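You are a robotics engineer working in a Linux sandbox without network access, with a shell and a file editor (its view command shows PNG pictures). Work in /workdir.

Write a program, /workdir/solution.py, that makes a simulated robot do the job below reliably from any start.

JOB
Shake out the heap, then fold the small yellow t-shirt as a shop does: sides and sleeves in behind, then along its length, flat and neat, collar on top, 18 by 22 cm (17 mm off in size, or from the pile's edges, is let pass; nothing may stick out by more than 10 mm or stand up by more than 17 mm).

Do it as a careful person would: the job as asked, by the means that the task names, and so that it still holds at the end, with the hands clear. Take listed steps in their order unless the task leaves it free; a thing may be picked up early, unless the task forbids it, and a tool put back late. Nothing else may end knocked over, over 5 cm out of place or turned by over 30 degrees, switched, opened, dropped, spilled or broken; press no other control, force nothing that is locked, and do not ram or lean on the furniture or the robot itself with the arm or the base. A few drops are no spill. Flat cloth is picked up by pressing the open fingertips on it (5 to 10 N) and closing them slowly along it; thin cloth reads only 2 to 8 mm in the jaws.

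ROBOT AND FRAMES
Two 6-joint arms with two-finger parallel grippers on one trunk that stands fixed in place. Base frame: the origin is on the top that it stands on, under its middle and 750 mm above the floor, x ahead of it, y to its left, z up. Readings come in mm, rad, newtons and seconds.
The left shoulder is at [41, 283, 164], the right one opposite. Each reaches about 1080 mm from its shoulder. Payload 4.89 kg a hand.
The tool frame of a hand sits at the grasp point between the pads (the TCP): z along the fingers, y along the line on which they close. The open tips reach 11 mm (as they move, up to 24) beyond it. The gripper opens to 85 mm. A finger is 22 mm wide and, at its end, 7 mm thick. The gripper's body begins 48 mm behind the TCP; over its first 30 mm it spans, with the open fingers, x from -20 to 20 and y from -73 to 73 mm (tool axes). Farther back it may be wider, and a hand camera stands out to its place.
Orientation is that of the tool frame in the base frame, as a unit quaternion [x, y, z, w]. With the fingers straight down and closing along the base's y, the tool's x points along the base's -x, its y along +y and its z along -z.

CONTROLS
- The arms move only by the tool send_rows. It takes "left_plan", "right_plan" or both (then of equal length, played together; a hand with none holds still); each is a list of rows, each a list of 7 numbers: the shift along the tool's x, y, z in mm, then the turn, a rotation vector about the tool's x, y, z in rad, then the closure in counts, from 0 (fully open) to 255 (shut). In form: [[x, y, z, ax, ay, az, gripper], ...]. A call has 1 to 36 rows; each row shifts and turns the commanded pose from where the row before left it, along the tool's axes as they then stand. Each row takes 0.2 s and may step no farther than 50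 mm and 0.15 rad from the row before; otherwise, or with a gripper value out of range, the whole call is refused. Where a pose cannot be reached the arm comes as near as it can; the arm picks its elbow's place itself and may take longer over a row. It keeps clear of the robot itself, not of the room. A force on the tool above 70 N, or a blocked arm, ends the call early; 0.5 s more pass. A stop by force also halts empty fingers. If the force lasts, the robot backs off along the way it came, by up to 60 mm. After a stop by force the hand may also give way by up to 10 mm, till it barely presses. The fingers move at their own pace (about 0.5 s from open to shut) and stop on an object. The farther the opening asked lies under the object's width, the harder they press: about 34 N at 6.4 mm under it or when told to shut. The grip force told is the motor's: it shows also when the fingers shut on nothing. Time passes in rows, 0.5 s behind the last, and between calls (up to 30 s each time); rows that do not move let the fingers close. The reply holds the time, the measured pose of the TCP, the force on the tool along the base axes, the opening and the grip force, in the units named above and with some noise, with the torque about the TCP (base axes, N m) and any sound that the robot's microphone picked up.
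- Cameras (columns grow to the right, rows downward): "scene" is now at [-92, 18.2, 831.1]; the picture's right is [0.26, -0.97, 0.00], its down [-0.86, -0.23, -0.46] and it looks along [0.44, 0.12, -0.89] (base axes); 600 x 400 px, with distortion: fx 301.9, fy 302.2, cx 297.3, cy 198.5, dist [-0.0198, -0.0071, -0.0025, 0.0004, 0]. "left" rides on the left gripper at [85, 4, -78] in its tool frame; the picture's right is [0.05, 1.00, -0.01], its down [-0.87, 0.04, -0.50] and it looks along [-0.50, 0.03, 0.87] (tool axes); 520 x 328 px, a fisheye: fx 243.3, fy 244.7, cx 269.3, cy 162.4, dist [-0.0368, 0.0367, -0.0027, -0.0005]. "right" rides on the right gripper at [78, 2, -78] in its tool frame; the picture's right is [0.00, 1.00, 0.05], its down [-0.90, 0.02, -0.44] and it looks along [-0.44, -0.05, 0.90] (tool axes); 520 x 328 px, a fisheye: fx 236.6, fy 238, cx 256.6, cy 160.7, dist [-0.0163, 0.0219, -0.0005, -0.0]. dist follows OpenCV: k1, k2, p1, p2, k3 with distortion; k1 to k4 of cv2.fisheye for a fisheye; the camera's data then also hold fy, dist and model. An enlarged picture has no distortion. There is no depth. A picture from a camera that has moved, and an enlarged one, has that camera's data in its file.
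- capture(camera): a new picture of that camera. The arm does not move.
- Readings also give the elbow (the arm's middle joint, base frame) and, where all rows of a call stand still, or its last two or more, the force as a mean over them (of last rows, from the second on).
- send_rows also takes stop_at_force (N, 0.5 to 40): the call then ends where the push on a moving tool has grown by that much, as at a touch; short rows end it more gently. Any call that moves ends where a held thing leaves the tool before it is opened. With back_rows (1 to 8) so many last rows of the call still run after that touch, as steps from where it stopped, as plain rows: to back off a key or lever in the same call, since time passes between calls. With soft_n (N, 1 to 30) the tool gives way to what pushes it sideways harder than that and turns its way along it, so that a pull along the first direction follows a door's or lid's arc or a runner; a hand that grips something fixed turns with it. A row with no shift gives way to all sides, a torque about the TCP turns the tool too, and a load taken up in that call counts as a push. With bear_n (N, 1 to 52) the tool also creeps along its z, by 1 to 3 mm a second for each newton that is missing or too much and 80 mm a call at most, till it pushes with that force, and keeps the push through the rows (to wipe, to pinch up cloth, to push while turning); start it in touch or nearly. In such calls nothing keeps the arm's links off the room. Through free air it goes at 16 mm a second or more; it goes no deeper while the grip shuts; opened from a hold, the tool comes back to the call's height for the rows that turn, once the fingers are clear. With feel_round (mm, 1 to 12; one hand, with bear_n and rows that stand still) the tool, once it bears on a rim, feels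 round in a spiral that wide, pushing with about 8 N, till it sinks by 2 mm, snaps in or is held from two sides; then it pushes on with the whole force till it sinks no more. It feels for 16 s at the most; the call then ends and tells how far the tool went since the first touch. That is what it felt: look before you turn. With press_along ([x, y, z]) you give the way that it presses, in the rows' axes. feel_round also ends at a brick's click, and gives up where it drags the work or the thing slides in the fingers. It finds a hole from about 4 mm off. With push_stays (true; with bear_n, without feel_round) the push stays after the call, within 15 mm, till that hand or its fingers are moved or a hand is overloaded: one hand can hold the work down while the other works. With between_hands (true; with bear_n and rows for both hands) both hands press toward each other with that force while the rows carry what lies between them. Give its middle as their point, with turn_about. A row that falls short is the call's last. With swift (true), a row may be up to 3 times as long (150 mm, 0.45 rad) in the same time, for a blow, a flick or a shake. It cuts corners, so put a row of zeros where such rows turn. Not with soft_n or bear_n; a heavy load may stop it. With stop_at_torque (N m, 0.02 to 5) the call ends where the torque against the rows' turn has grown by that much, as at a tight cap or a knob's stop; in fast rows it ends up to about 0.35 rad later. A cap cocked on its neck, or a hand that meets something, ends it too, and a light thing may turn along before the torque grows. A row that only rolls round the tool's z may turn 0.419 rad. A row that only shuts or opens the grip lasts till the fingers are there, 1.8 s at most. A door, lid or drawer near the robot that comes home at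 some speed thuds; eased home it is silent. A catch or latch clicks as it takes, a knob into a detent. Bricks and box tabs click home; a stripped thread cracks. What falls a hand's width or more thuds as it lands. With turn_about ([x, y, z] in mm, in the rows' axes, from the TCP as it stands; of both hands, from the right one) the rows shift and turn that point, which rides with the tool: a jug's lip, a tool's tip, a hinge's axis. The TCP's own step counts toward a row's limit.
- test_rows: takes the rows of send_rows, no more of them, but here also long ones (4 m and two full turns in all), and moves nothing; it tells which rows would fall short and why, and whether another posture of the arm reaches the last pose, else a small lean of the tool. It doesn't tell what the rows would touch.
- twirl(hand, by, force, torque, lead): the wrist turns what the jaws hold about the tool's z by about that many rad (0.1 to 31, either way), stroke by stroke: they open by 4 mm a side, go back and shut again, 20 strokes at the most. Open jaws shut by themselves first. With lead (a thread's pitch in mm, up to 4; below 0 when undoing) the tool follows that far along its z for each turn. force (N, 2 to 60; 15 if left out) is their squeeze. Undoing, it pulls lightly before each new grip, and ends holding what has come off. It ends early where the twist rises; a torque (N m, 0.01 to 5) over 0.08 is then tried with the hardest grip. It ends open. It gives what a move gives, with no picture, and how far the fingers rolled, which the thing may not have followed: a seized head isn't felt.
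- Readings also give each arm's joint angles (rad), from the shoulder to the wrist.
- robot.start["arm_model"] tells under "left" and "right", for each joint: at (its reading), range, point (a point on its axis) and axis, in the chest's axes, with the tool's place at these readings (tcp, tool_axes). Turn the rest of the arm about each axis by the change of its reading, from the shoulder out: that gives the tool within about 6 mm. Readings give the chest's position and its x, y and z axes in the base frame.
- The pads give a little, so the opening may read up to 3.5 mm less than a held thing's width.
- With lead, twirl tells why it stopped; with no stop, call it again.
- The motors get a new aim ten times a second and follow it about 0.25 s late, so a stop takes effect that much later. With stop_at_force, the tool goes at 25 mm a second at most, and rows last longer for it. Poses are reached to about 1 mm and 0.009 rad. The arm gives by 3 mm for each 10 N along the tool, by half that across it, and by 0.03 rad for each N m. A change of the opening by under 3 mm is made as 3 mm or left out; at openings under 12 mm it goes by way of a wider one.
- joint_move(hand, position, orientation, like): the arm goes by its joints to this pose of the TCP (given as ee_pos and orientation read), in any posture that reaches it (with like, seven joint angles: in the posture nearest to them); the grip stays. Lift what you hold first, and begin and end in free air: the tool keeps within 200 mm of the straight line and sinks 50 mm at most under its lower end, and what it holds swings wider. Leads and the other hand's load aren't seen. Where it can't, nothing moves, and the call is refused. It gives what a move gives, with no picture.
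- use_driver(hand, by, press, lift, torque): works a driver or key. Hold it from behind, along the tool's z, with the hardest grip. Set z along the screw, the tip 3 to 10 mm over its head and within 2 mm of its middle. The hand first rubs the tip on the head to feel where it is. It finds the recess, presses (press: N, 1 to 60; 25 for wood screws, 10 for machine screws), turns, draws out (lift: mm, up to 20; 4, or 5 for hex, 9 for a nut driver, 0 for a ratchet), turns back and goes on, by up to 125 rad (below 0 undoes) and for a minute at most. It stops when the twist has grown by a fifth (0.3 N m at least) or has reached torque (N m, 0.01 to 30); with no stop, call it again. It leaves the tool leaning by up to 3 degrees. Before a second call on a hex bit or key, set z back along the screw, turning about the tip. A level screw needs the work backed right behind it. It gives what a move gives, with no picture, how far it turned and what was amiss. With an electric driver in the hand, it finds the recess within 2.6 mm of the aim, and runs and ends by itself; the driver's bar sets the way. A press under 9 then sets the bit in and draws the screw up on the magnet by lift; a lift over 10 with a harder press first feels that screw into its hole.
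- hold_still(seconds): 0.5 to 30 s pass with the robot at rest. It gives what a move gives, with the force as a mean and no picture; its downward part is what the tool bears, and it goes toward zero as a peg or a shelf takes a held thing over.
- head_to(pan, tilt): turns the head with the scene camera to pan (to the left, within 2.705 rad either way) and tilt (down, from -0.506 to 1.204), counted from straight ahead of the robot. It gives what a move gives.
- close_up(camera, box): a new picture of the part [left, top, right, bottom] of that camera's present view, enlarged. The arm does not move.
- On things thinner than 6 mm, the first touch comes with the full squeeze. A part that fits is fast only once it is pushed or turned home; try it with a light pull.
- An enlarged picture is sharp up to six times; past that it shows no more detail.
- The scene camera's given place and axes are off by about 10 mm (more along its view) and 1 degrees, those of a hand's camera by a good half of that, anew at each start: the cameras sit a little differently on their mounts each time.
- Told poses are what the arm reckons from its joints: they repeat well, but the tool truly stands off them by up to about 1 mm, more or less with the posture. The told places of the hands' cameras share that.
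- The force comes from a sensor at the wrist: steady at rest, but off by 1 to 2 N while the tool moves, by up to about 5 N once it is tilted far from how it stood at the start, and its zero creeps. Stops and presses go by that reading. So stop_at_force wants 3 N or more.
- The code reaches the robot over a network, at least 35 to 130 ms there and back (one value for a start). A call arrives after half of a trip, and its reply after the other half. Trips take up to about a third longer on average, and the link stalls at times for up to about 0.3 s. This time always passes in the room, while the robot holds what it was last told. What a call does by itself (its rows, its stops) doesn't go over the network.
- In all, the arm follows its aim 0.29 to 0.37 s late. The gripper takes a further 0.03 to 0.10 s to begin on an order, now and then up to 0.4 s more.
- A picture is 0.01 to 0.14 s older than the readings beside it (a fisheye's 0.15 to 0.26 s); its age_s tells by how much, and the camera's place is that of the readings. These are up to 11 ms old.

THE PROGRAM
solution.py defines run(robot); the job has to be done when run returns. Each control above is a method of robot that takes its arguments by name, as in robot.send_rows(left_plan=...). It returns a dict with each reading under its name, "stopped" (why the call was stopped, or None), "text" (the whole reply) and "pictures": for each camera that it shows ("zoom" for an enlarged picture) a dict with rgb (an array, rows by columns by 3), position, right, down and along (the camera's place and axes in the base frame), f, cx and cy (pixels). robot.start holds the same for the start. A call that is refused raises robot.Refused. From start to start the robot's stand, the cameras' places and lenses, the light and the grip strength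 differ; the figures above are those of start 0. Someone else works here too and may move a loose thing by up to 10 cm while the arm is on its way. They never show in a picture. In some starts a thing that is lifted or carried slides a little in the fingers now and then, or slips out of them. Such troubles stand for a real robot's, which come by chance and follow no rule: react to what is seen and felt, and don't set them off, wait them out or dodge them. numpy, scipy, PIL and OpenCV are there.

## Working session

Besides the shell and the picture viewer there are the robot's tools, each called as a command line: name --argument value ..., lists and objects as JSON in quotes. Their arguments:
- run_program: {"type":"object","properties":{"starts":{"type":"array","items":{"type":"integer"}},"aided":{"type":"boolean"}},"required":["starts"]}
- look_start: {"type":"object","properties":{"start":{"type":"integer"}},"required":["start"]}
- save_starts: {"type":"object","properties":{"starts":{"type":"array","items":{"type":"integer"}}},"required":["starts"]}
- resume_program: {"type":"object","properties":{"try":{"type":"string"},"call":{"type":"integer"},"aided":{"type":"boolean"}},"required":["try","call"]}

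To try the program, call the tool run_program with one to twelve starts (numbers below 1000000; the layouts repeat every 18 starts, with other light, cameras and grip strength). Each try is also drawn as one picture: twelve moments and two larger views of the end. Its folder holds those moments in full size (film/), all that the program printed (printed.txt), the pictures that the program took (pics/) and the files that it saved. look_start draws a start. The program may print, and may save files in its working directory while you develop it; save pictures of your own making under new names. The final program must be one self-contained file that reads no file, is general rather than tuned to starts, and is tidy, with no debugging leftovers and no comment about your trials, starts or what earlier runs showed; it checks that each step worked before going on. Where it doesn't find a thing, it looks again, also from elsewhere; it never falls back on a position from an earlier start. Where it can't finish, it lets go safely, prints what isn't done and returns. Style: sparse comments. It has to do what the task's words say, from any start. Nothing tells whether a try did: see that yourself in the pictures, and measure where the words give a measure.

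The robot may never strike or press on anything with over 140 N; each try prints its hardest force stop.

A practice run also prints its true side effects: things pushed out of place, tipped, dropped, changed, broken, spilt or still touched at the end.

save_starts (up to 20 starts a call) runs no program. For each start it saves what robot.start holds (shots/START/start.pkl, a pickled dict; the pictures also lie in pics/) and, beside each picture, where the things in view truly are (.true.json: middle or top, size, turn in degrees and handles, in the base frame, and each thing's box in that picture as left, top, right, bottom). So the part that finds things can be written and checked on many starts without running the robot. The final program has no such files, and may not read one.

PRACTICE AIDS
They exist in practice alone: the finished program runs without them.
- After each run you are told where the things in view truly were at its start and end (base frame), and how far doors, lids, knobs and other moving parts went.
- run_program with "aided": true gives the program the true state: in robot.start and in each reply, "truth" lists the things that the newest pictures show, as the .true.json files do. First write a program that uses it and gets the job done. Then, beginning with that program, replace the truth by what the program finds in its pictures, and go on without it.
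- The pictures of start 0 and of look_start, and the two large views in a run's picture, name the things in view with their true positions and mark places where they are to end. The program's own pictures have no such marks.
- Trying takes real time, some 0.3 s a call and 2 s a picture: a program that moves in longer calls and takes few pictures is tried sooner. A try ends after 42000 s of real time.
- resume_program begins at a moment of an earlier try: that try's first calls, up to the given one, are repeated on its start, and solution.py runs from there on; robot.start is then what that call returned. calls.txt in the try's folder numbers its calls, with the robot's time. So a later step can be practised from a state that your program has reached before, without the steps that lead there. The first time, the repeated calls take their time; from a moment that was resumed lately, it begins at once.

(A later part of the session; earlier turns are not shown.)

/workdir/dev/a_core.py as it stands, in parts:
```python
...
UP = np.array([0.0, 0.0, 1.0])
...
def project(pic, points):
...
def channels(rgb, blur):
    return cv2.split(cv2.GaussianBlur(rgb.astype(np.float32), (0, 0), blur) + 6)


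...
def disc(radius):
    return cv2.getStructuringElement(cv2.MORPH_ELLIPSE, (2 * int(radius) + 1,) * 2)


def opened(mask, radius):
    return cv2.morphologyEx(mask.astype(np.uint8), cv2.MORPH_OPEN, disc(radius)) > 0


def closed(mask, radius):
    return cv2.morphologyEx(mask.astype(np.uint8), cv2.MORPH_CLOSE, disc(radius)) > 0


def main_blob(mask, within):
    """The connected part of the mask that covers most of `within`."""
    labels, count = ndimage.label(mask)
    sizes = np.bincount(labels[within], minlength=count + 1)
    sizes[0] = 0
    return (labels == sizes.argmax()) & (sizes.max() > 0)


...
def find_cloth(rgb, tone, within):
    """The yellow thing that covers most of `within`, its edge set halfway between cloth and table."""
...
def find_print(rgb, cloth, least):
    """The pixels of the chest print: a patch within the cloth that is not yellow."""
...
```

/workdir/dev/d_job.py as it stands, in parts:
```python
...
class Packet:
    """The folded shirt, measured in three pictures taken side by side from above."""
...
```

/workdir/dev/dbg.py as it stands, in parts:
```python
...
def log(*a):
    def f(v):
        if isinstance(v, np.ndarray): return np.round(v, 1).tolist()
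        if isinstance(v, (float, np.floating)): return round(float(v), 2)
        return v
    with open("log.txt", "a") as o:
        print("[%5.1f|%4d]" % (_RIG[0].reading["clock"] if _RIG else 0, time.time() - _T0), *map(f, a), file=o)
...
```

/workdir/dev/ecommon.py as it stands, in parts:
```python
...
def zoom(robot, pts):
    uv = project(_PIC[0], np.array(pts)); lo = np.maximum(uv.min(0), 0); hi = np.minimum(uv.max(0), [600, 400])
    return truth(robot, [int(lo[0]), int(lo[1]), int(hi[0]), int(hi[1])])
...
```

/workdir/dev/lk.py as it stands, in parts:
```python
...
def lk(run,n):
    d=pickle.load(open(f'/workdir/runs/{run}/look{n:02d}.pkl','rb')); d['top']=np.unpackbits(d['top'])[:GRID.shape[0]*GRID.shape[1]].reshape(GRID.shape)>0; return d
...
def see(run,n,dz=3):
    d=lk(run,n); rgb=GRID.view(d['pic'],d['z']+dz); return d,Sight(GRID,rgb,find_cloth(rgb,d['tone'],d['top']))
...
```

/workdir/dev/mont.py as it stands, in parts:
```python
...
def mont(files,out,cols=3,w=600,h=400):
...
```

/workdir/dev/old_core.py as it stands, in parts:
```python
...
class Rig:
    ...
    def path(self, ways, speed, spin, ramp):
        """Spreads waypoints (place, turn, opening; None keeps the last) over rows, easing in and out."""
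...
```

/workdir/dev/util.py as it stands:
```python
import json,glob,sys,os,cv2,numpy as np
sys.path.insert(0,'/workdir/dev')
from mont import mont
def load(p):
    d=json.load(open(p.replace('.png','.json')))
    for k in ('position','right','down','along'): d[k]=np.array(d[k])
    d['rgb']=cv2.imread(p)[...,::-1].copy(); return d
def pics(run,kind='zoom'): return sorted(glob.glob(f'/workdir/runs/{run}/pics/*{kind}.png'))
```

```bash
cd /workdir && sed -n 330,640p dev/d_job.py; cat dev/var.py dev/dbg.py dev/build.sh dev/ed.py
```

```text
        self.last_spots = []
        self.history = []
        self.last_lays = {}
        self.twisted = False
        line = np.stack([np.arange(220.0, HANG_AT[0] + 60, 10), np.zeros(14)], 1)
        self.hang_place = line[np.minimum(bench.grid.sample(bench.free, line), 220).argmax()]

    def known_picks(self, fit):
        for (name, worth), side in itertools.product(PAIRS.items(), (1, -1)):
            spots = np.array([SPOTS[name[0]], SPOTS[name[1]]], float) * [(side, 1), (side * name[2], 1)]
            spots = np.array(sorted(spots, key=lambda spot: -fit.point(spot)[1]))
            points = np.array([fit.point(spot) for spot in spots])
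            insets = [cv2.pointPolygonTest(PATTERN.astype(np.float32), tuple(spot), True) for spot in spots]
            if not all(map(fit.single, spots)) or np.abs(fit.sight.inside(points) - insets).max() > 25:
                continue
            shown = min(fit.shows(spot, 40) for spot in spots)
            worth += 1.5 * shown - 0.5 - fit.misfit / 300 - max(fit.misfit - 280, 0) / 100 * (fit.sight.cover < 0.6)
            if self.twisted and frees_hem(name):
                worth += 4
            grips = self.tip_grips(fit.sight, points, insets)
            sign = 1 if perp(points[0] - points[1]) @ (fit.sight.middle - points[0]) > 0 else -1
            if name != FOLD_LINE:
                lays_outward = fit.face_up(spots) == (sign > 0)
                yield Pick(worth + 0.4 * lays_outward, name, grips, spots)
            elif fit.face_up(spots) and shown > 0.85 and fit.shows(HALF[HEM] * (side, 1), 80) > 0.8:
                sign = 1 if perp(points[0] - points[1]) @ (fit.sight.print - points[0]) > 0 else -1
                lay_worth, lay = self.last_lay(sign, bool(spots[0, 1] < spots[1, 1]))
                if lay:
                    yield Pick(worth + lay_worth / 40, name, grips, spots, sign, lay)

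    @staticmethod
    def tip_grips(sight, tips, insets=(INSET, INSET)):
        spots = [sight.nearest(tip, inset) for tip, inset in zip(tips, insets)]
        along = spots[0] - (spots[1] if len(spots) == 2 else sight.middle)
        return [Grip(spot, angle_of(along)) for spot in spots]

    def tips(self, sight):
        """Corners that stick out of the outline, with how sharply they do."""
        ring = sight.ring
        sharp = ((2 * ring - np.roll(ring, 10, 0) - np.roll(ring, -10, 0)) * normals_of(ring, 10)).sum(1) / 2
        peaks = np.flatnonzero((sharp == ndimage.maximum_filter1d(sharp, 17, mode="wrap")) & (sharp > 8))
        return [(ring[i], sharp[i], sight.normals[i]) for i in peaks
                if self.bench.grid.sample(self.bench.free, sight.nearest(ring[i], INSET)) > -30]

    def blind_picks(self, sight):
        tips = self.tips(sight)
        for (a, sharp_a, _), (b, sharp_b, _) in itertools.combinations(tips, 2):
            again = len(self.last_spots) == 2 and all(norm(np.array(self.last_spots) - p).min() < 80 for p in (a, b))
            if norm(a - b) > 390 and not again:
                yield Pick(0.3 + (norm(a - b) + 2 * (sharp_a + sharp_b)) / 2000, "ends", self.tip_grips(sight, [a, b]))
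        for tip, sharp, outward in tips:
            hidden = max(outward @ unit(tip - self.bench.camera["position"][:2]) - 0.2, 0) * (sight.cover < 0.35)
            again = any(norm(tip - old) < 100 for old in self.last_spots)
            worth = (norm(tip - sight.middle) + 3 * sharp - 120 * hidden - 150 * again) / 2000
            yield Pick(worth, "tip", self.tip_grips(sight, [tip]))
        yield Pick(-3.0, "middle", [Grip(sight.nearest(sight.middle, 60), 0.0)])

    def choose(self, sight, fit):
        picks = [*(self.known_picks(fit) if fit else ()), *self.blind_picks(sight)]
        picks.sort(key=lambda pick: 0.6 * self.history[-3:].count(pick.name) * (pick.name in PAIRS) - pick.worth)
        log("holds", *["%.1f %s;" % (p.worth, p.name if p.spots is None else "-".join(map(str, p.name))) for p in picks[:5]])  #D
        for pick in picks:
            if all(self.bench.on_table(g.spot) for g in pick.grips):
                deals = either_way(pick.grips)[:1 if pick.lay else 2]
                held = self.bench.share_out(deals, lambda h, held: self.lift_ways(held, sight, pick.spots, pick.lay)[h], TILTS)[1]
                if held:
                    self.history.append(pick.name)
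                    return pick, held
        raise Setback("no part of the shirt is in reach")

    def step(self, sight, fit):
        """Tells whether the shirt was laid on its front with one side folded in."""
        pick, held = self.choose(sight, fit)
        spots = pick.spots if pick.spots is None or next(iter(held)) == "left" else pick.spots[::-1]
        self.last_spots = [g.spot for g in held.values()]
        show(sight, fit, self.last_spots, str(pick.name))  #D
        self.bench.pinch(held, sight, by_touch=sight.cover < 0.55)
        if pick.lay: snap(self.bench)  #D
        self.rig.go(self.lift_ways(held, sight, spots))
        self.bench.check_hold(held)
        hold = Hold.of(held, sight)
        if len(held) == 2:
            most = LONGEST if spots is None else norm(spots[0] - spots[1]) + 14
            log("span", hold.span, most)  #D
            hold.span = self.stretch(most)
            if hold.span < most - 50:
                spots = None
        self.shake(hold)
        if self.twisted and frees_hem(pick.name):
            self.shake(hold)
            self.twisted = False
        on_front = 0 if spots is None else 1 if self.front_in_sight() else -1
        folding = bool(pick.lay) and on_front == pick.sign
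        if pick.lay: log("last lay", pick.sign, folding, *pick.lay[0], *pick.lay[-1])  #D
        self.rig.go(hold.ways(pick.lay if folding else self.plan_lay(hold, spots, -on_front)), 230)
        status("laid")  #D
        if folding: snap(self.bench)  #D
        self.last_spots = [self.rig.pose[h][:2] for h in held]
        self.bench.check_hold(held)
        self.bench.let_go(held)
        return folding

    def hang_stage(self, hold, spots):
        height = hanging_shape(spots, hold.span)[:, 1].max() + 45
        return self.hang_place, self.bench.z + height, hold.angle, np.zeros(2)

    def lift_ways(self, held, sight, spots, lay=()):
        hold = Hold.of(held, sight)
        inward = sight.middle - np.mean([g.spot for g in held.values()], 0)
        if len(held) == 2:
            hold.span = max(hold.span - 15, 170) if spots is None else min(norm(spots[0] - spots[1]), hold.span + 10)
        ways = hold.ways([self.hang_stage(hold, spots), *lay])
        return {h: [moved(g.shut(self.bench.z + 150), 0.3 * inward)] + ways[h] for h, g in held.items()}

    def stretch(self, most):
        """Draws the hands apart, no farther than the cloth lets them; gives the span to go on with."""
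        rig, taut = self.rig, None
        spare = most - (rig.pose["left"][1] - rig.pose["right"][1])
        if spare > 4:
            taut = rig.go({h: [moved(rig.pose[h], (0, SIDE[h] * spare / 2))] for h in HANDS}, 25, ramp=0, stop_at_force=3.2)
        status("stretched")  #D
        self.bench.check_hold(HANDS)
        return rig.pose["left"][1] - rig.pose["right"][1] - 15 if taut else most

    def shake(self, hold):
        z = self.rig.pose[hold.hands[0]][2]
        swings = [(0, 0), (60, 0), (-60, 30), (70, -20), (-60, 30), (40, 0), (0, 0)]
        stages = [(self.hang_place + (ahead, 0), z + up, hold.angle, np.zeros(2)) for ahead, up in swings]
        stopped = self.rig.play(hold.ways(stages), swift=True)
        if stopped:
            raise Setback(stopped)
        self.bench.check_hold(hold.hands)

    def front_in_sight(self):
        """Whether the hanging shirt turns its print to the camera."""
        tops = np.array([self.rig.pose[h][:3] for h in HANDS])
        sheet = np.vstack([tops, tops[::-1] - 330 * UP])
        pic = self.bench.enlarged(sheet, 45)
        within = cv2.fillConvexPoly(np.zeros(pic["rgb"].shape[:2], np.uint8), project(pic, sheet).astype(np.int32), 1) > 0
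        cloth = find_cloth(pic["rgb"], self.bench.tone, within)
        log("front", find_print(pic["rgb"], cloth & within, 40).sum())  #D
        return find_print(pic["rgb"], cloth & within, 40).any()

    def places(self, hold, shape, needed, signs):
        """Where the cloth could be drawn out, best first, as (worth, the hands' middle at the end, their line, travel).

        The points `needed` must come to lie in the open; `signs` gives the cost of going either way from the hands' line.
        """
        bench, two = self.bench, len(hold.hands) == 2
        drop = shape[:, 1].max() + DRAG
        hang = np.linspace((shape[:, 0].min(), drop), (shape[:, 0].max(), drop), 12)
        middles = bench.grid.xy[::8, ::8][bench.free[::8, ::8] > 70]
        middles = middles[norm(middles - HANG_AT) < 300]
        options = []
        for turn in np.radians(np.arange(-80, 81, 8) if two else np.arange(-180, 180, 15)):
            for sign, cost in signs.items():
                line = heading(hold.angle + turn)
                travel = sign * perp(line)
                axes = np.array([line, -travel])
                ends = middles - shape.mean(0) @ axes

                def least(field, points):
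                    return bench.grid.sample(field, ends[:, None] + points @ axes).min(1)

                clear = np.min([least(bench.free, spaced(needed, 35)), least(bench.clear, spaced(shape, 35)),
                                least(bench.free, spaced(shape, 35)) + 50, least(bench.clear, hang) - 10,
                                least(bench.brink, hang[3:-3]) + 90], 0)
                awkward = cost + (4 * abs(turn) if two else 25 * abs(travel[0]) + 2 * abs(turn))
                worth = np.minimum(clear, 35) - 0.04 * norm(middles - (330, 0)) - awkward
                order = np.argsort(-worth)
                options += [(worth[i], ends[i], hold.angle + turn, travel) for i in [*order[:8], *order[8:80:4]]]
        return sorted(options, key=lambda option: -option[0])

    def lay_stages(self, holds, spots, end, angle, travel):
        """The stages that draw the cloth out with one of the holds, and how far the hands lean at their end."""
        drop, hang = hanging_shape(spots, holds[0].span)[:, 1].max(), self.hang_stage(holds[0], spots)

        def stages(first, last):
            path = [(drop + DRAG, drop + 30, first), (drop + DRAG - 8, drop, first),
                    (0.5 * drop + 12, 0.5 * drop, 0.7 * first + 0.3 * last), (50, 32, last), (0, 11, last)]
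            return [(end - before * travel, self.bench.z + up, angle, -lean * travel) for before, up, lean in path]

        def fits(hold, start, way, finish=dict):
            return self.rig.room(finish(hold.ways(way)), {h: p for h, (p,) in hold.ways([start]).items()}) > 5

        firsts = [next((lean for lean in (0.0, 0.3, 0.6, 0.85) if fits(hold, hang, stages(lean, 0)[:2])), None) for hold in holds]
        for last in LEANS:
            for hold, first in zip(holds, firsts):
                if first is not None and fits(hold, hang, stages(first, last), with_retreat):
                    return stages(first, last), last
        return None, None

    def plan_lay(self, hold, spots, prefer):
        shape = needed = hanging_shape(spots, hold.span)
        if spots is not None:
            needed = hanging_shape(spots, hold.span, BODY)
        signs = {sign: 60 * (sign == -prefer) for sign in (-1, 1)[:len(hold.hands)]}
        for worth, *place in self.places(hold, shape, needed, signs):
            stages, _ = self.lay_stages([hold], spots, *place)
            if stages:
                log("lay", prefer, worth, *place)  #D
                VAR["planned"] = (worth, *place, _, None, None)  #D
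                return stages
        raise Setback("there is no room to lay the shirt out")

    def last_lay(self, sign, hem_left):
        if (sign, hem_left) not in self.last_lays:
            spots = np.array([SPOTS["hem"], SPOTS["yoke"]], float)[::1 if hem_left else -1]
            self.last_lays[sign, hem_left] = self.plan_last_lay(spots, sign)
        return self.last_lays[sign, hem_left]

    def plan_last_lay(self, spots, sign):
        """The worth and the stages of a lay after which the other folds can follow, if there is one."""
        holds = [Hold(dict(zip(HANDS, twists)), norm(spots[0] - spots[1]) + 10) for twists in itertools.product((-np.pi, 0), (0, -np.pi))]
        pattern = hanging(PATTERN, spots)
        lying = np.column_stack([pattern[:, 0], np.maximum(pattern[:, 1], -10)])
        best, weighed = (-70.0, None), []
        for worth, end, angle, travel in self.places(holds[0], lying, lying, {sign: 0}):
            if worth <= best[0] + 3 or len(weighed) > (25 if best[1] else 150):
                break
            if any(norm(np.r_[end, 200 * angle] - other) < 35 for other in weighed):
                continue
            stages, lean = self.lay_stages(holds, spots, end, angle, travel)
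            if stages and worth - 15 * (LEANS[0] - lean) > best[0]:
                weighed.append(np.r_[end, 200 * angle])
                frame = Frame.of(end + pattern @ np.array([heading(angle), -travel]))
                worth, ease = worth - 15 * (LEANS[0] - lean), np.inf
                for error in itertools.product((11, -11), repeat=2):
                    ease = min(ease, self.folder.ease(Frame(frame.to_table(error), frame.axis), -np.sign(travel @ frame.across)))
                    cost = np.interp(ease, (0, 1, 2.8), (150, 40, 0))
                    if worth - cost <= best[0]:
                        break
                else:
                    best = (worth - cost, stages)
                    VAR["planned"] = (worth, end, angle, travel, lean, frame.origin, frame.axis); VAR["ease"] = ease  #D
        log("plan", sign, *(VAR["planned"] + (VAR["ease"],) if best[1] else ["none"]))  #D
        return best


# ---------------------------------------------------------------- the job

MOST_ROUNDS = 70
MOST_SECONDS = 1500.0
UNDONE = ("the shirt is not laid out", "one side is not folded in", "the shirt is not folded along its length",
          "the folded shirt is not patted flat and checked")


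def run(robot):
    bench = Bench(robot)
    begin(robot, bench)  #D
    folder, spreader = Folder(bench), None
    folds, trouble = 0, None
    for _ in range(MOST_ROUNDS):
        spent = bench.rig.clock() / MOST_SECONDS
        if spent > 1 and folds == 0:
            break
        slack = np.interp(spent, (0.3, 0.8), (1.0, 1.5))
        try:
            if spreader is None:
                bench.survey()
                spreader = Spreader(bench, folder)
            sight = bench.look(THICKNESS[folds])
            fit = best_fit(sight, [None] + sight.creases()) if sight.cover > 0.48 else None
            log("look", folds, sight.cover, fit and fit.misfit)  #D
            if folder.tries >= len(DEEPER):
                folds = 0
            if folds == 3:
                folder.tries += 1
                packet = folder.flatten(sight)
                log("FLAWS", packet.flaws(2), packet.flaws(0))  #D
                if VAR["side"]: side_views(bench, packet.sight.middle)  #D
                if VAR["redo"]: VAR["redo"] = folds = 0; continue  #D
                if not packet.flaws(margin=2 if spent < 0.45 else 0) or spent > 0.8:
                    print("Not done:" if packet.flaws() else "Done:", ", ".join(packet.flaws() + [str(packet)]))
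                    return
                folds = 0
            elif folds == 2 and (frame := folder.strip(sight, slack)):
                if VAR["pat"] and folder.tries == 0:  #D
                    folder.pat_over(frame, np.linspace(25, 360, 8), 50); sight = bench.look(5); frame = folder.strip(sight, 2)  #D
                folder.fold_length(sight, frame)
                folds = 3
            elif folds == 1 and (found := folder.half_folded(fit, slack)):
                folder.fold_side(sight, *found)
                folds = 2
            else:
                spreader.twisted |= folds == 1
                folds = folder.tries = 0
                folds = int(spreader.step(sight, fit))
        except (Setback, robot.Refused) as setback:
            trouble = setback
            log("SETBACK", trouble, [l for l in bench.rig.reading["text"].split("\n") if "reach" in l or "stop" in l])  #D
            bench.put_down()
    print("Not done:", UNDONE[folds], f"(last trouble: {trouble})" if trouble else "")
def variant(k):
    return dict(snap=0, side=1, pat=k % 2, redo=k % 3 == 0)
_run = run
def run(robot):
    try: _run(robot)
    except Exception: log(traceback.format_exc()); status("fail")

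import time, pickle, traceback
_T0 = time.time()
_RIG = []
def log(*a):
    def f(v):
        if isinstance(v, np.ndarray): return np.round(v, 1).tolist()
        if isinstance(v, (float, np.floating)): return round(float(v), 2)
        return v
    with open("log.txt", "a") as o:
        print("[%5.1f|%4d]" % (_RIG[0].reading["clock"] if _RIG else 0, time.time() - _T0), *map(f, a), file=o)
def status(tag):
    r = _RIG[0].reading
    log(tag, *["%s %s F%s w%s" % (h[0], r[h + "_ee_pos"], r[h + "_ft_force"], r[h + "_width"]) for h in HANDS], (r["stopped"] or "")[:40])
_N = [0, 0]
VAR = {}
def begin(robot, bench):
    _RIG.append(bench.rig)
    k = int(round(robot.start["pictures"]["scene"]["f"] * 10)) if "scene" in robot.start["pictures"] else 0
    VAR.update(variant(k)); log("variant", VAR)
def note_truth(reply):
    for t in [t for t in reply.get("truth", []) if "lies_open" in t][:1]:
        if True:
            log("truth", *[str(np.array(t[k]).astype(int).tolist()).replace(" ", "") for k in ("own_corners", "neck")], t["lies_open"], "top", t["top_z"], t["centre"], {k: v for k, v in t.items() if k not in ("own_corners", "neck", "lies_open", "top_z", "centre", "name", "corners")} or "")
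def keep(bench, pic):
    _N[1] += 1
    pickle.dump(dict(pic=pic, z=bench.z, tone=bench.tone, top=np.packbits(bench.top), corr=bench.correction), open("look%02d.pkl" % _N[1], "wb"))
def show(sight, fit, marks, text, lines=()):
    _N[0] += 1; log("ACT", _N[0], text, *marks)
    cv2.imwrite("v%02d.jpg" % _N[0], draw(sight, fit, marks, text, lines))
def snap(bench):
    if VAR.get("snap"):
        for h in HANDS: bench.robot.capture(camera=h)
def keep_relief(bench, pics, middle):
    _N.append(0); pickle.dump(dict(pics=pics, z=bench.z, middle=middle, tone=bench.tone, look=_N[1]), open("relief%02d.pkl" % (len(_N) - 2), "wb"))
def draw_packet(p):
    K = 2; X, Y = np.meshgrid(np.arange(125, -125, -1 / K), np.arange(-140, 140, 1 / K))
    uv = p.sight.grid.pixel(p.frame.to_table(np.dstack([X, Y]))).astype(np.float32)
    im = cv2.remap(np.ascontiguousarray(p.sight.rgb[..., ::-1]), uv[..., 0], uv[..., 1], cv2.INTER_CUBIC)
    (a, b), (c, d) = p.edges
    cv2.rectangle(im, (int(K * (125 - a)), int(K * (140 - d))), (int(K * (125 + b)), int(K * (140 + c))), (255, 0, 0), 1)
    rel = cv2.applyColorMap(np.clip((cv2.remap(p.relief.astype(np.float32), uv[..., 0], uv[..., 1], 1) + 20) * 255 / 40, 0, 255).astype(np.uint8), cv2.COLORMAP_TURBO)
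    text = "%.0fx%.0f (%.0fx%.0f) jut %.0f rise %.0f" % (*p.size, *p.bounds, p.jut, p.rise)
    cv2.putText(im, text, (4, im.shape[0] - 8), 0, .8, (0, 0, 0), 2)
    return np.hstack([im, rel]), text
def show_packet(p):
    im, text = draw_packet(p); log("PACKET", text); cv2.imwrite("p%02d.jpg" % (len(_N) - 2), im)
def side_views(bench, middle):
    rig = bench.rig
    for h in HANDS:
        best = None
        for a in np.radians(np.arange(0, 360, 15)):
            d = heading(a); bearing = rig.arm[h].bearing(middle)
            p = pose(middle - 130 * d, bench.z + 140, bearing + wrap(a - bearing), 0.45 * d, 85)
            if rig.room(bench.with_idle({h: [moved(p, up=80), p]}), bench.rest) > 10:
                s = d @ (0.2, -SIDE[h])
                if not best or s > best[0]: best = (s, p)
        if best:
            rig.go(bench.with_idle({h: [moved(best[1], up=80), best[1]]}), TRAVEL)
            bench.robot.capture(camera=h); bench.park()
cd /workdir; cat dev/a_core.py dev/b_shirt.py dev/c_bench.py dev/d_job.py dev/draw.py dev/dbg.py dev/var.py > solution.py
A,B,C,D=['/workdir/dev/%s.py'%n for n in ('a_core','b_shirt','c_bench','d_job')]
def sub(f,a,b,n=1):
    s=open(f).read(); assert a in s,(f,a); open(f,'w').write(s.replace(a,b,n))
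def between(f,a,b,new):
    s=open(f).read(); i=s.index(a); j=s.index(b,i+1) if b else len(s); open(f,'w').write(s[:i]+new+s[j:])
```

```bash
cd /workdir && cat dev/t17.py; echo ------; cat dev/t18.py; echo -----; cat dev/lk.py; ls runs | tail -30; ls runs/016_start24 2>/dev/null | head -20; df -h /workdir | tail -1
```

```text
exec(open('/workdir/dev/lk.py').read())
import os,re; os.chdir('/tmp'); S=[]
for run in ('012','013','016'):
  for d in sorted(glob.glob(f'/workdir/runs/{run}_start*')):
    n=os.path.basename(d); tone=None
    for k in range(1,1+len(glob.glob(d+'/look*.pkl'))):
        dd,s=see(n,k); tone=dd['tone']; i,j=np.nonzero(s.mask); sl=np.s_[max(i.min()-8,0):i.max()+8,max(j.min()-8,0):j.max()+8]
        S.append((n,'look%d'%k,s.rgb[sl].copy(),s.mask[sl].copy(),30))
    for f in sorted(glob.glob(d+'/relief*.pkl'))*(run!='012'):
        r=pickle.load(open(f,'rb')); g=Grid(2.0,*[(c-170,c+170) for c in r['middle']]); _,s=see(n,r['look'],12)
        rgb=cv2.GaussianBlur(Grid(1.0,*[(c-170,c+170) for c in r['middle']]).view(r['pics'][1],r['z']+14),(0,0),.7)[::2,::2][:170,:170]
        S.append((n,f[-12:-4],rgb,g.fill(s.ring)[:170,:170],0))
    calls=[l.split() for l in open(d+'/calls.txt')]; calls=[c for c in calls if c[0].isdigit()]
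    for l in open(d+'/log.txt'):
        if '] stretched' in l: tops=np.array(re.findall(r'[lr] \[(\S+), (\S+), (\S+)\] F',l),float)-(0,0,24)
        if '] front' in l:
            t=float(l[1:].split('|')[0]); c=min([c for c in calls if c[3]=='close_up'],key=lambda c:abs(float(c[1])-t))
            try: pic=load(d+'/pics/%03d_zoom.png'%int(c[0]))
            except Exception as e: print(e); continue
            sheet=np.vstack([tops,tops[::-1]-330*UP]); within=cv2.fillConvexPoly(np.zeros(pic["rgb"].shape[:2],np.uint8),project(pic,sheet).astype(np.int32),1)>0
            S.append((n,'hang'+c[0],pic['rgb'],find_cloth(pic['rgb'],tone,within)&within,40))
pickle.dump(S,open('/tmp/prints.pkl','wb')); print(len(S))
------
exec(open('/workdir/dev/lk.py').read())
S=pickle.load(open('/tmp/prints.pkl','rb'))
def new_print(rgb, cloth, least):
    inner = cv2.erode(cloth.astype(np.uint8), disc(2)) > 0
    if not inner.any():
        return inner
    r, g, b = channels(rgb, 0.7)
    blue, red = np.log(b / g), np.log(r / g)
    tint = -np.median(blue[inner])
    blue, red = blue / tint + 1, red - np.median(red[inner])
    sail = (red > 0.2) & (blue > 0.2)
    patch = main_blob(closed(opened(inner & ((blue > 0.65) | sail), 1), 4), inner)
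    return patch & ((patch & (sail | (b > 1.03 * g))).sum() >= least)
ims=[]; tot=0
for n,k,rgb,m,least in S:
    a=find_print(rgb,m,least or 20).any(); p=new_print(rgb,m,least or 20); tot+=a
    if a!=p.any() or (not p.any() and k[0]=='r'):
        im=rgb[...,::-1].copy(); cv2.drawContours(im,cv2.findContours(p.astype(np.uint8),0,1)[0],-1,(255,0,255),1); s=190/max(im.shape[:2]); im=cv2.resize(im,None,fx=s,fy=s,interpolation=cv2.INTER_AREA)
        cv2.putText(im,'%s %s %d'%(n.replace('_start','_')[1:],k,p.any()),(2,12),0,.45,(255,0,0),1); ims.append(im)
print(len(S),tot,len(ims)); mont(ims[:50],'/workdir/m1.png',10,190,190)
-----
import sys,pickle,glob; sys.path.insert(0,'/workdir/dev')
from util import *
exec(open('/workdir/solution.py').read())
GRID=Grid(2.0,(-120.0,860.0),(-600.0,600.0))
def lk(run,n):
    d=pickle.load(open(f'/workdir/runs/{run}/look{n:02d}.pkl','rb')); d['top']=np.unpackbits(d['top'])[:GRID.shape[0]*GRID.shape[1]].reshape(GRID.shape)>0; return d
def upright(d,origin,axis,xs=(-280,280),ys=(-40,480),k=1.5,dz=3,grid=True):
    axis=unit(axis); ac=-perp(axis)
    X,Y=np.meshgrid(np.arange(xs[0],xs[1],1/k),np.arange(ys[1],ys[0],-1/k))
    P=origin+X[...,None]*ac+Y[...,None]*axis
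    uv=project(d['pic'],np.dstack([P,0*X+d['z']+dz])).astype(np.float32)
    im=cv2.remap(np.ascontiguousarray(d['pic']['rgb'][...,::-1]),uv[...,0],uv[...,1],cv2.INTER_CUBIC)
    if grid:
      for x in range(-250,251,50):
        for y in range(0,451,50): cv2.drawMarker(im,(int((x-xs[0])*k),int((ys[1]-y)*k)),(255,0,0) if x%100 or y%100 else (0,0,255),cv2.MARKER_CROSS,7,1)
    return im
def see(run,n,dz=3):
    d=lk(run,n); rgb=GRID.view(d['pic'],d['z']+dz); return d,Sight(GRID,rgb,find_cloth(rgb,d['tone'],d['top']))
def upx(p,xs=(-280,280),ys=(-40,480),k=1.5): p=np.asarray(p,float); return np.round(np.stack([(p[...,0]-xs[0])*k,(ys[1]-p[...,1])*k],-1)).astype(np.int32)
012_start4
012_start6
012_start8
012_start9
013_start0
013_start1
013_start12
013_start14
013_start17
013_start2
013_start3
013_start4
013_start5
013_start7
013_start8
013_start9
014_start14
015_start14
016_start18
016_start19
016_start20
016_start21
016_start22
016_start23
016_start24
016_start25
016_start28
016_start31
016_start32
016_start35
calls.txt
film
film.png
log.txt
look01.pkl
look02.pkl
look03.pkl
look04.pkl
look05.pkl
look06.pkl
look07.pkl
look08.pkl
look09.pkl
look10.pkl
look11.pkl
look12.pkl
look13.pkl
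look14.pkl
look15.pkl
look16.pkl
/dev/vda        252G  3.8G   78G   5% /
```

```bash
cd /workdir && ls runs/016_start24/pics | wc -l; ls runs/016_start24/pics | head -30; ls runs/016_start24/pics | tail -6; head -30 runs/016_start24/calls.txt; grep -c close_up runs/016_start24/calls.txt; grep -c capture runs/016_start24/calls.txt; cat runs/016_start24/pics/$(ls runs/016_start24/pics | grep zoom.json | head -1)
```

```text
538
000_left.json
000_left.png
000_right.json
000_right.png
000_scene.json
000_scene.png
003_scene.json
003_scene.png
004_scene.json
004_scene.png
006_zoom.json
006_zoom.png
007_zoom.json
007_zoom.png
008_scene.json
008_scene.png
010_zoom.json
010_zoom.png
011_zoom.json
011_zoom.png
019_scene.json
019_scene.png
020_zoom.json
020_zoom.png
022_scene.json
022_scene.png
033_scene.json
033_scene.png
034_zoom.json
034_zoom.png
817_zoom.json
817_zoom.png
820_left.json
820_left.png
823_right.json
823_right.png
1 1.2 s head_to
2 2.9 s send_rows
3 3.0 s capture
4 3.3 s capture
5 5.3 s send_rows
6 5.4 s close_up
7 5.5 s close_up
8 5.6 s capture
9 8.0 s send_rows
10 8.1 s close_up
11 8.2 s close_up
12 9.6 s send_rows
13 12.9 s send_rows
14 14.2 s send_rows
15 17.6 s send_rows
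16 19.7 s send_rows
17 20.2 s capture
18 20.4 s close_up
19 22.4 s send_rows
20 22.5 s capture
21 23.9 s send_rows
22 26.0 s send_rows
23 28.3 s send_rows
24 31.7 s send_rows
25 33.8 s send_rows
26 39.0 s send_rows
27 42.8 s send_rows
28 42.9 s capture
29 43.0 s close_up
30 45.1 s send_rows
124
142
{"position": [-82.3, -0.0, 838.0], "right": [0.0, -1.0, 0.0], "down": [-0.8424, 0.0, -0.5389], "along": [0.5389, 0.0, -0.8424], "f": 1552.5, "cx": 623.4, "cy": -149.5, "age_s": 0.03}
```

```bash
cd /workdir && ls runs/016_start24/pics/*zoom.png | wc -l; cat > dev/t17.py <<'E'
exec(open('/workdir/dev/lk.py').read())
import os,re; os.chdir('/tmp'); S=[]
for run in ('011','012','013','016'):
  for d in sorted(glob.glob(f'/workdir/runs/{run}_start*')):
    n=os.path.basename(d); tone=None
    for k in range(1,1+len(glob.glob(d+'/look*.pkl'))):
        dd,s=see(n,k); tone=dd['tone']; i,j=np.nonzero(s.mask); sl=np.s_[max(i.min()-8,0):i.max()+8,max(j.min()-8,0):j.max()+8]
        S.append((n,'look%d'%k,s.rgb[sl].copy(),s.mask[sl].copy(),30))
    for f in sorted(glob.glob(d+'/relief*.pkl'))*(run>'012'):
        r=pickle.load(open(f,'rb')); _,s=see(n,r['look'],12)
        p=Packet(r['pics'],s,np.array([1.,0]),r['z'])
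        S.append((n,f[-12:-4],p.sight.rgb,p.sight.mask,0))
    calls=[l.split() for l in open(d+'/calls.txt')]; calls=[c for c in calls if c[0].isdigit() and c[3]=='close_up']
    zs=sorted(glob.glob(d+'/pics/*zoom.png'),key=lambda f:int(os.path.basename(f).split('_')[0]))
    if len(zs)!=len(calls): print(n,len(zs),len(calls)); continue
    for l in open(d+'/log.txt'):
        if '] stretched' in l: tops=np.array(re.findall(r'[lr] \[(\S+), (\S+), (\S+)\] F',l),float)-(0,0,24)
        if '] front' in l:
            t=float(l[1:].split('|')[0]); c=int(np.argmin([abs(float(c[1])-t) for c in calls]))
            pic=load(zs[c])
            sheet=np.vstack([tops,tops[::-1]-330*UP]); within=cv2.fillConvexPoly(np.zeros(pic["rgb"].shape[:2],np.uint8),project(pic,sheet).astype(np.int32),1)>0
            S.append((n,'hang%d'%t,pic['rgb'],find_cloth(pic['rgb'],tone,within)&within,40))
pickle.dump(S,open('/tmp/prints.pkl','wb')); print(len(S))
E
time python dev/t17.py
```

```text
124
806
real	2m13.612s
user	2m55.722s
sys	0m5.439s
```

```bash
cd /workdir && cat > dev/t19.py <<'E'
exec(open('/workdir/dev/lk.py').read())
S=pickle.load(open('/tmp/prints.pkl','rb'))
ims=[]
for n,k,rgb,m,least in S:
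    if k[0]=='h' and n.split('t')[-1] in ('24','8','14'):
        p=find_print(rgb,m,least)
        im=rgb[...,::-1].copy(); cv2.drawContours(im,cv2.findContours(m.astype(np.uint8),0,1)[0],-1,(0,255,0),1); cv2.drawContours(im,cv2.findContours(p.astype(np.uint8),0,1)[0],-1,(255,0,255),1); s=230/max(im.shape[:2]); im=cv2.resize(im,None,fx=s,fy=s,interpolation=cv2.INTER_AREA)
        cv2.putText(im,'%s %s %d'%(n.replace('_start','_')[1:],k,p.any()),(2,12),0,.45,(255,0,0),1); ims.append(im)
print(len(ims)); mont(ims[:56],'/workdir/m1.png',8,230,230)
E
python dev/t19.py
```

```text
33
```

View /workdir/m1.png

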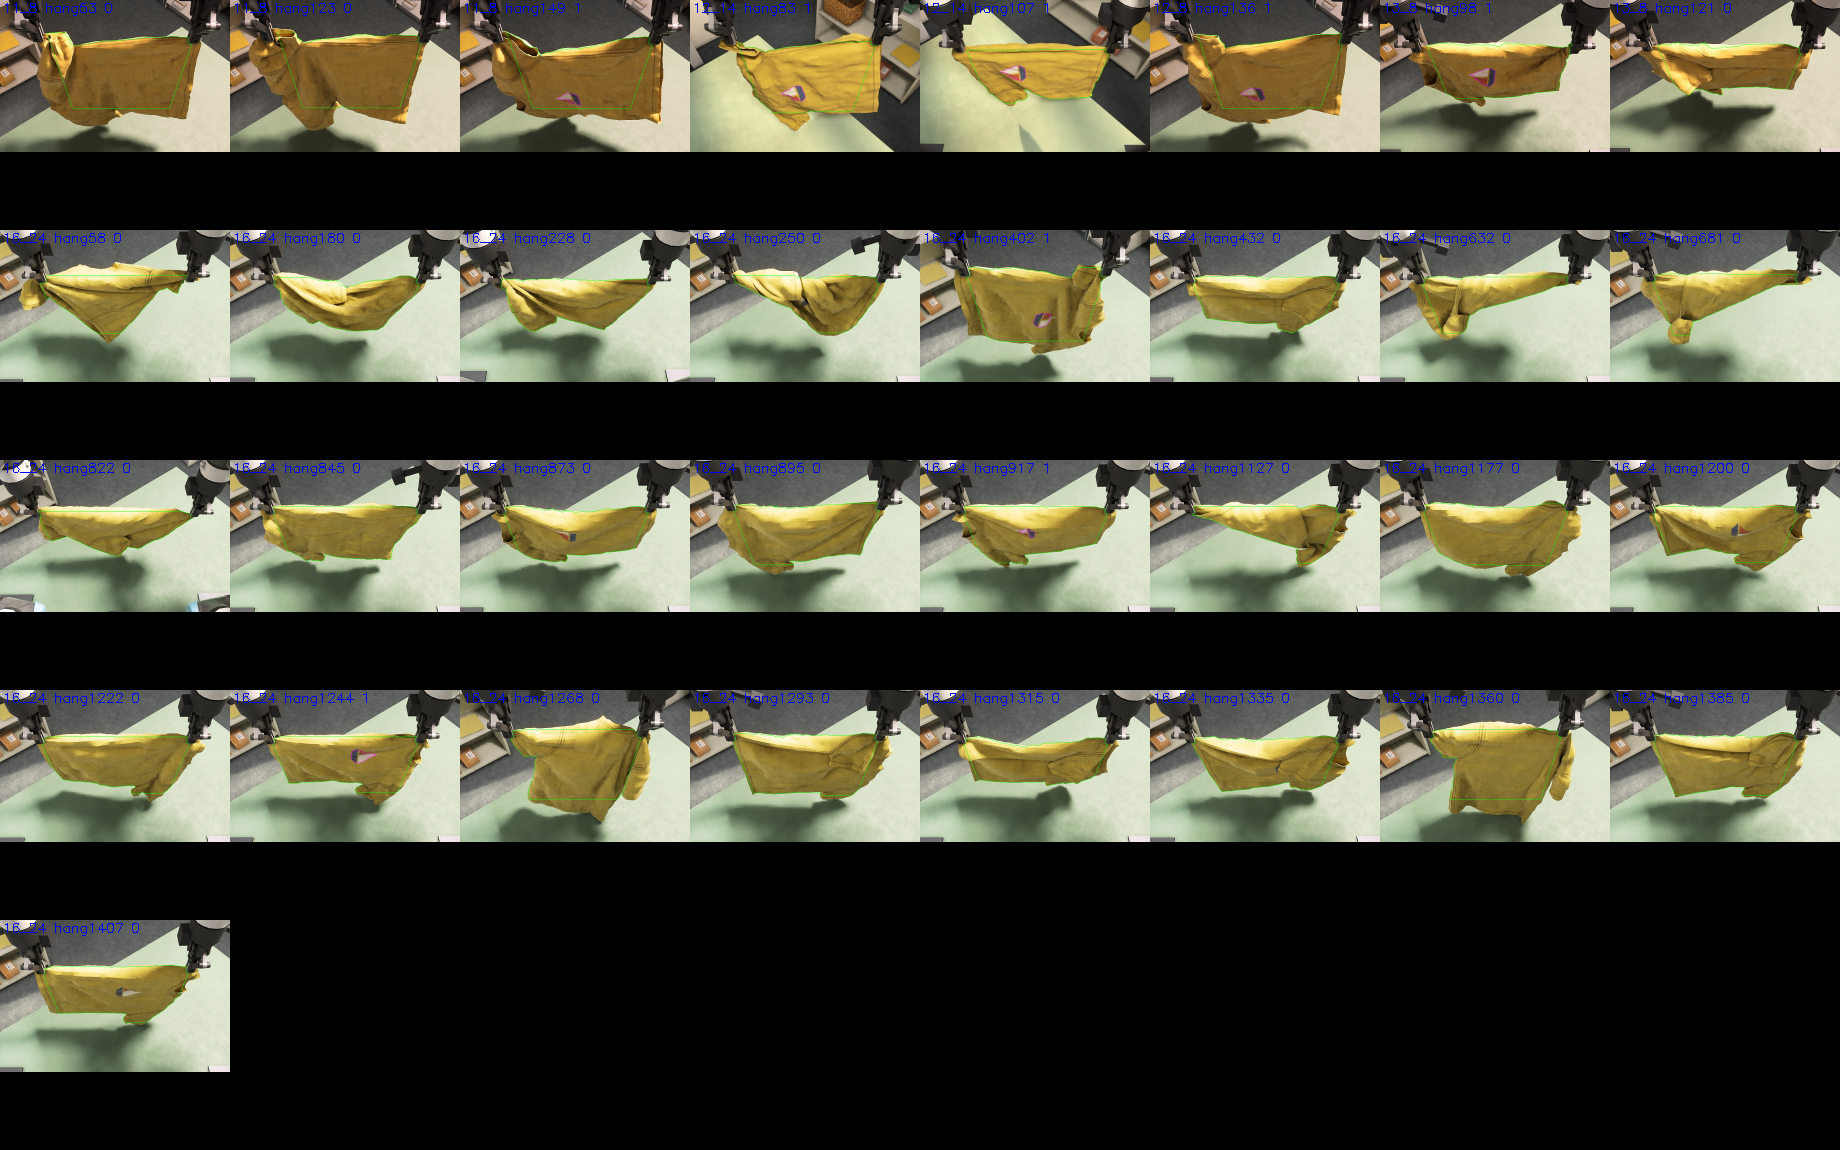

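```bash
cd /workdir && cat > dev/t19.py <<'E'
exec(open('/workdir/dev/lk.py').read())
S=pickle.load(open('/tmp/prints.pkl','rb'))
want=[('016_start24','hang873'),('016_start24','hang1407'),('016_start24','look37'),('016_start24','look39'),('016_start24','relief01'),('013_start8','hang98'),('016_start24','hang1293'),('016_start20','relief01')]
ims=[]
for w in want:
  for n,k,rgb,m,least in S:
    if (n,k)==w:
        inner=cv2.erode(m.astype(np.uint8),disc(2))>0
        r,g,b=channels(rgb,.7); blue,red=np.log(b/g),np.log(r/g); tb,tr=np.median(blue[inner]),np.median(red[inner]); print(w,rgb.shape,tb,tr,np.median(rgb[inner],0))
        i,j=np.nonzero(m); sl=np.s_[max(i.min()-8,0):i.max()+8,max(j.min()-8,0):j.max()+8]
        cm=lambda v,a,b: cv2.applyColorMap(np.clip((v-a)/(b-a)*255,0,255).astype(np.uint8),cv2.COLORMAP_TURBO)
        for im in (rgb[...,::-1],cm(blue-tb,-.5,1.5),cm(red-tr,-.5,.5)):
            im=im[sl]; s=300/max(im.shape[:2]); ims.append(cv2.resize(im,None,fx=s,fy=s,interpolation=cv2.INTER_AREA))
mont(ims,'/workdir/m1.png',6,300,300)
E
python dev/t19.py
```

```text
('016_start24', 'hang873') (396, 600, 3) -0.7736331 0.14609933 [140. 119.  52.]
('016_start24', 'hang1407') (396, 600, 3) -0.76933444 0.14018022 [138. 119.  52.]
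('016_start24', 'look37') (225, 260, 3) -0.7771458 0.116235554 [223. 198.  88.]
('016_start24', 'look39') (239, 263, 3) -0.7545898 0.11295673 [226. 201.  91.]
('016_start24', 'relief01') (340, 340, 3) -0.43197334 0.064238235 [239. 223. 142.]
('013_start8', 'hang98') (396, 600, 3) -0.7745285 0.2924173 [126.  92.  40.]
('016_start24', 'hang1293') (396, 600, 3) -0.802737 0.15253809 [139. 118.  50.]
('016_start20', 'relief01') (340, 340, 3) -1.1014833 0.09132056 [236. 214.  67.]
```

View /workdir/m1.png

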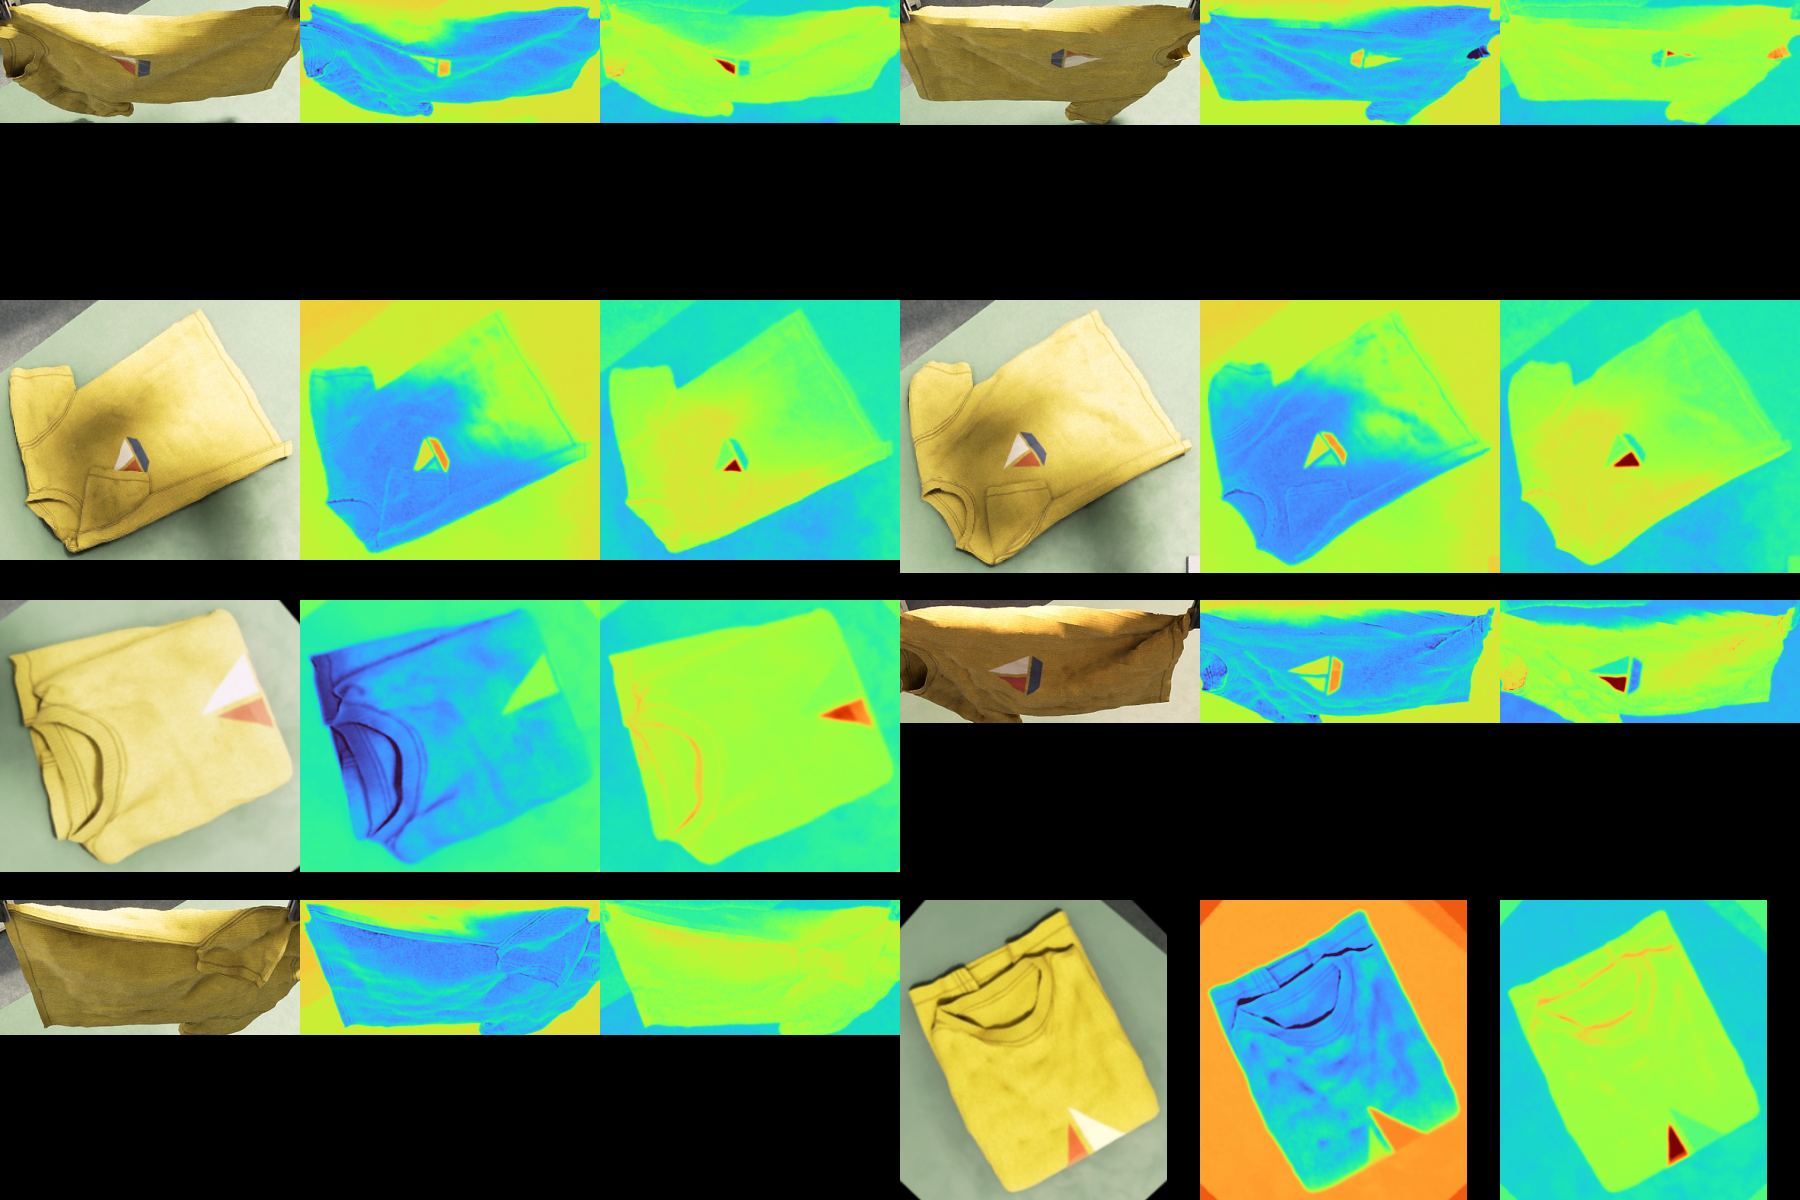

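```bash
cd /workdir && cat > dev/t18.py <<'E'
exec(open('/workdir/dev/lk.py').read())
S=pickle.load(open('/tmp/prints.pkl','rb'))
def new_print(rgb, cloth, least):
    inner = cv2.erode(cloth.astype(np.uint8), disc(2)) > 0
    if not inner.any():
        return inner,0,0
    r, g, b = channels(rgb, 0.7)
    blue, red = np.log(b / g), np.log(r / g)
    blue, red = blue - np.median(blue[inner]), red - np.median(red[inner])
    sail = red + np.minimum(blue, 0) > 0.22
    hull = b > 1.04 * np.maximum(g, .95*r)
    patch = main_blob(closed(opened(inner & (sail | hull), 1), 6), inner)
    return patch & (patch.sum() >= least), (patch&sail).sum(), (patch&hull).sum()
ims=[]; tot=0
for n,k,rgb,m,least in S:
    if k[0]=='r': rgb,m=rgb[::2,::2],m[::2,::2]
    a=find_print(rgb,m,least).any(); p,nr,nb=new_print(rgb,m,least or 15); tot+=a
    if a!=p.any() or (not p.any() and k[0]=='r') or 8<nr+nb<(60 if k[0]!='h' else 200):
        im=rgb[...,::-1].copy(); cv2.drawContours(im,cv2.findContours(new_print(rgb,m,0)[0].astype(np.uint8),0,1)[0],-1,(255,0,255),1+(k[0]=='h')); s=230/max(im.shape[:2]); im=cv2.resize(im,None,fx=s,fy=s,interpolation=cv2.INTER_AREA)
        cv2.putText(im,'%s %s %d%d r%d b%d'%(n.replace('_start','_')[1:],k,a,p.any(),nr,nb),(2,12),0,.42,(255,0,0),1); ims.append(im)
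print(len(S),tot,len(ims)); mont(ims[:48],'/workdir/m1.png',8,230,230)
E
python dev/t18.py
```

```text
806 413 56
```

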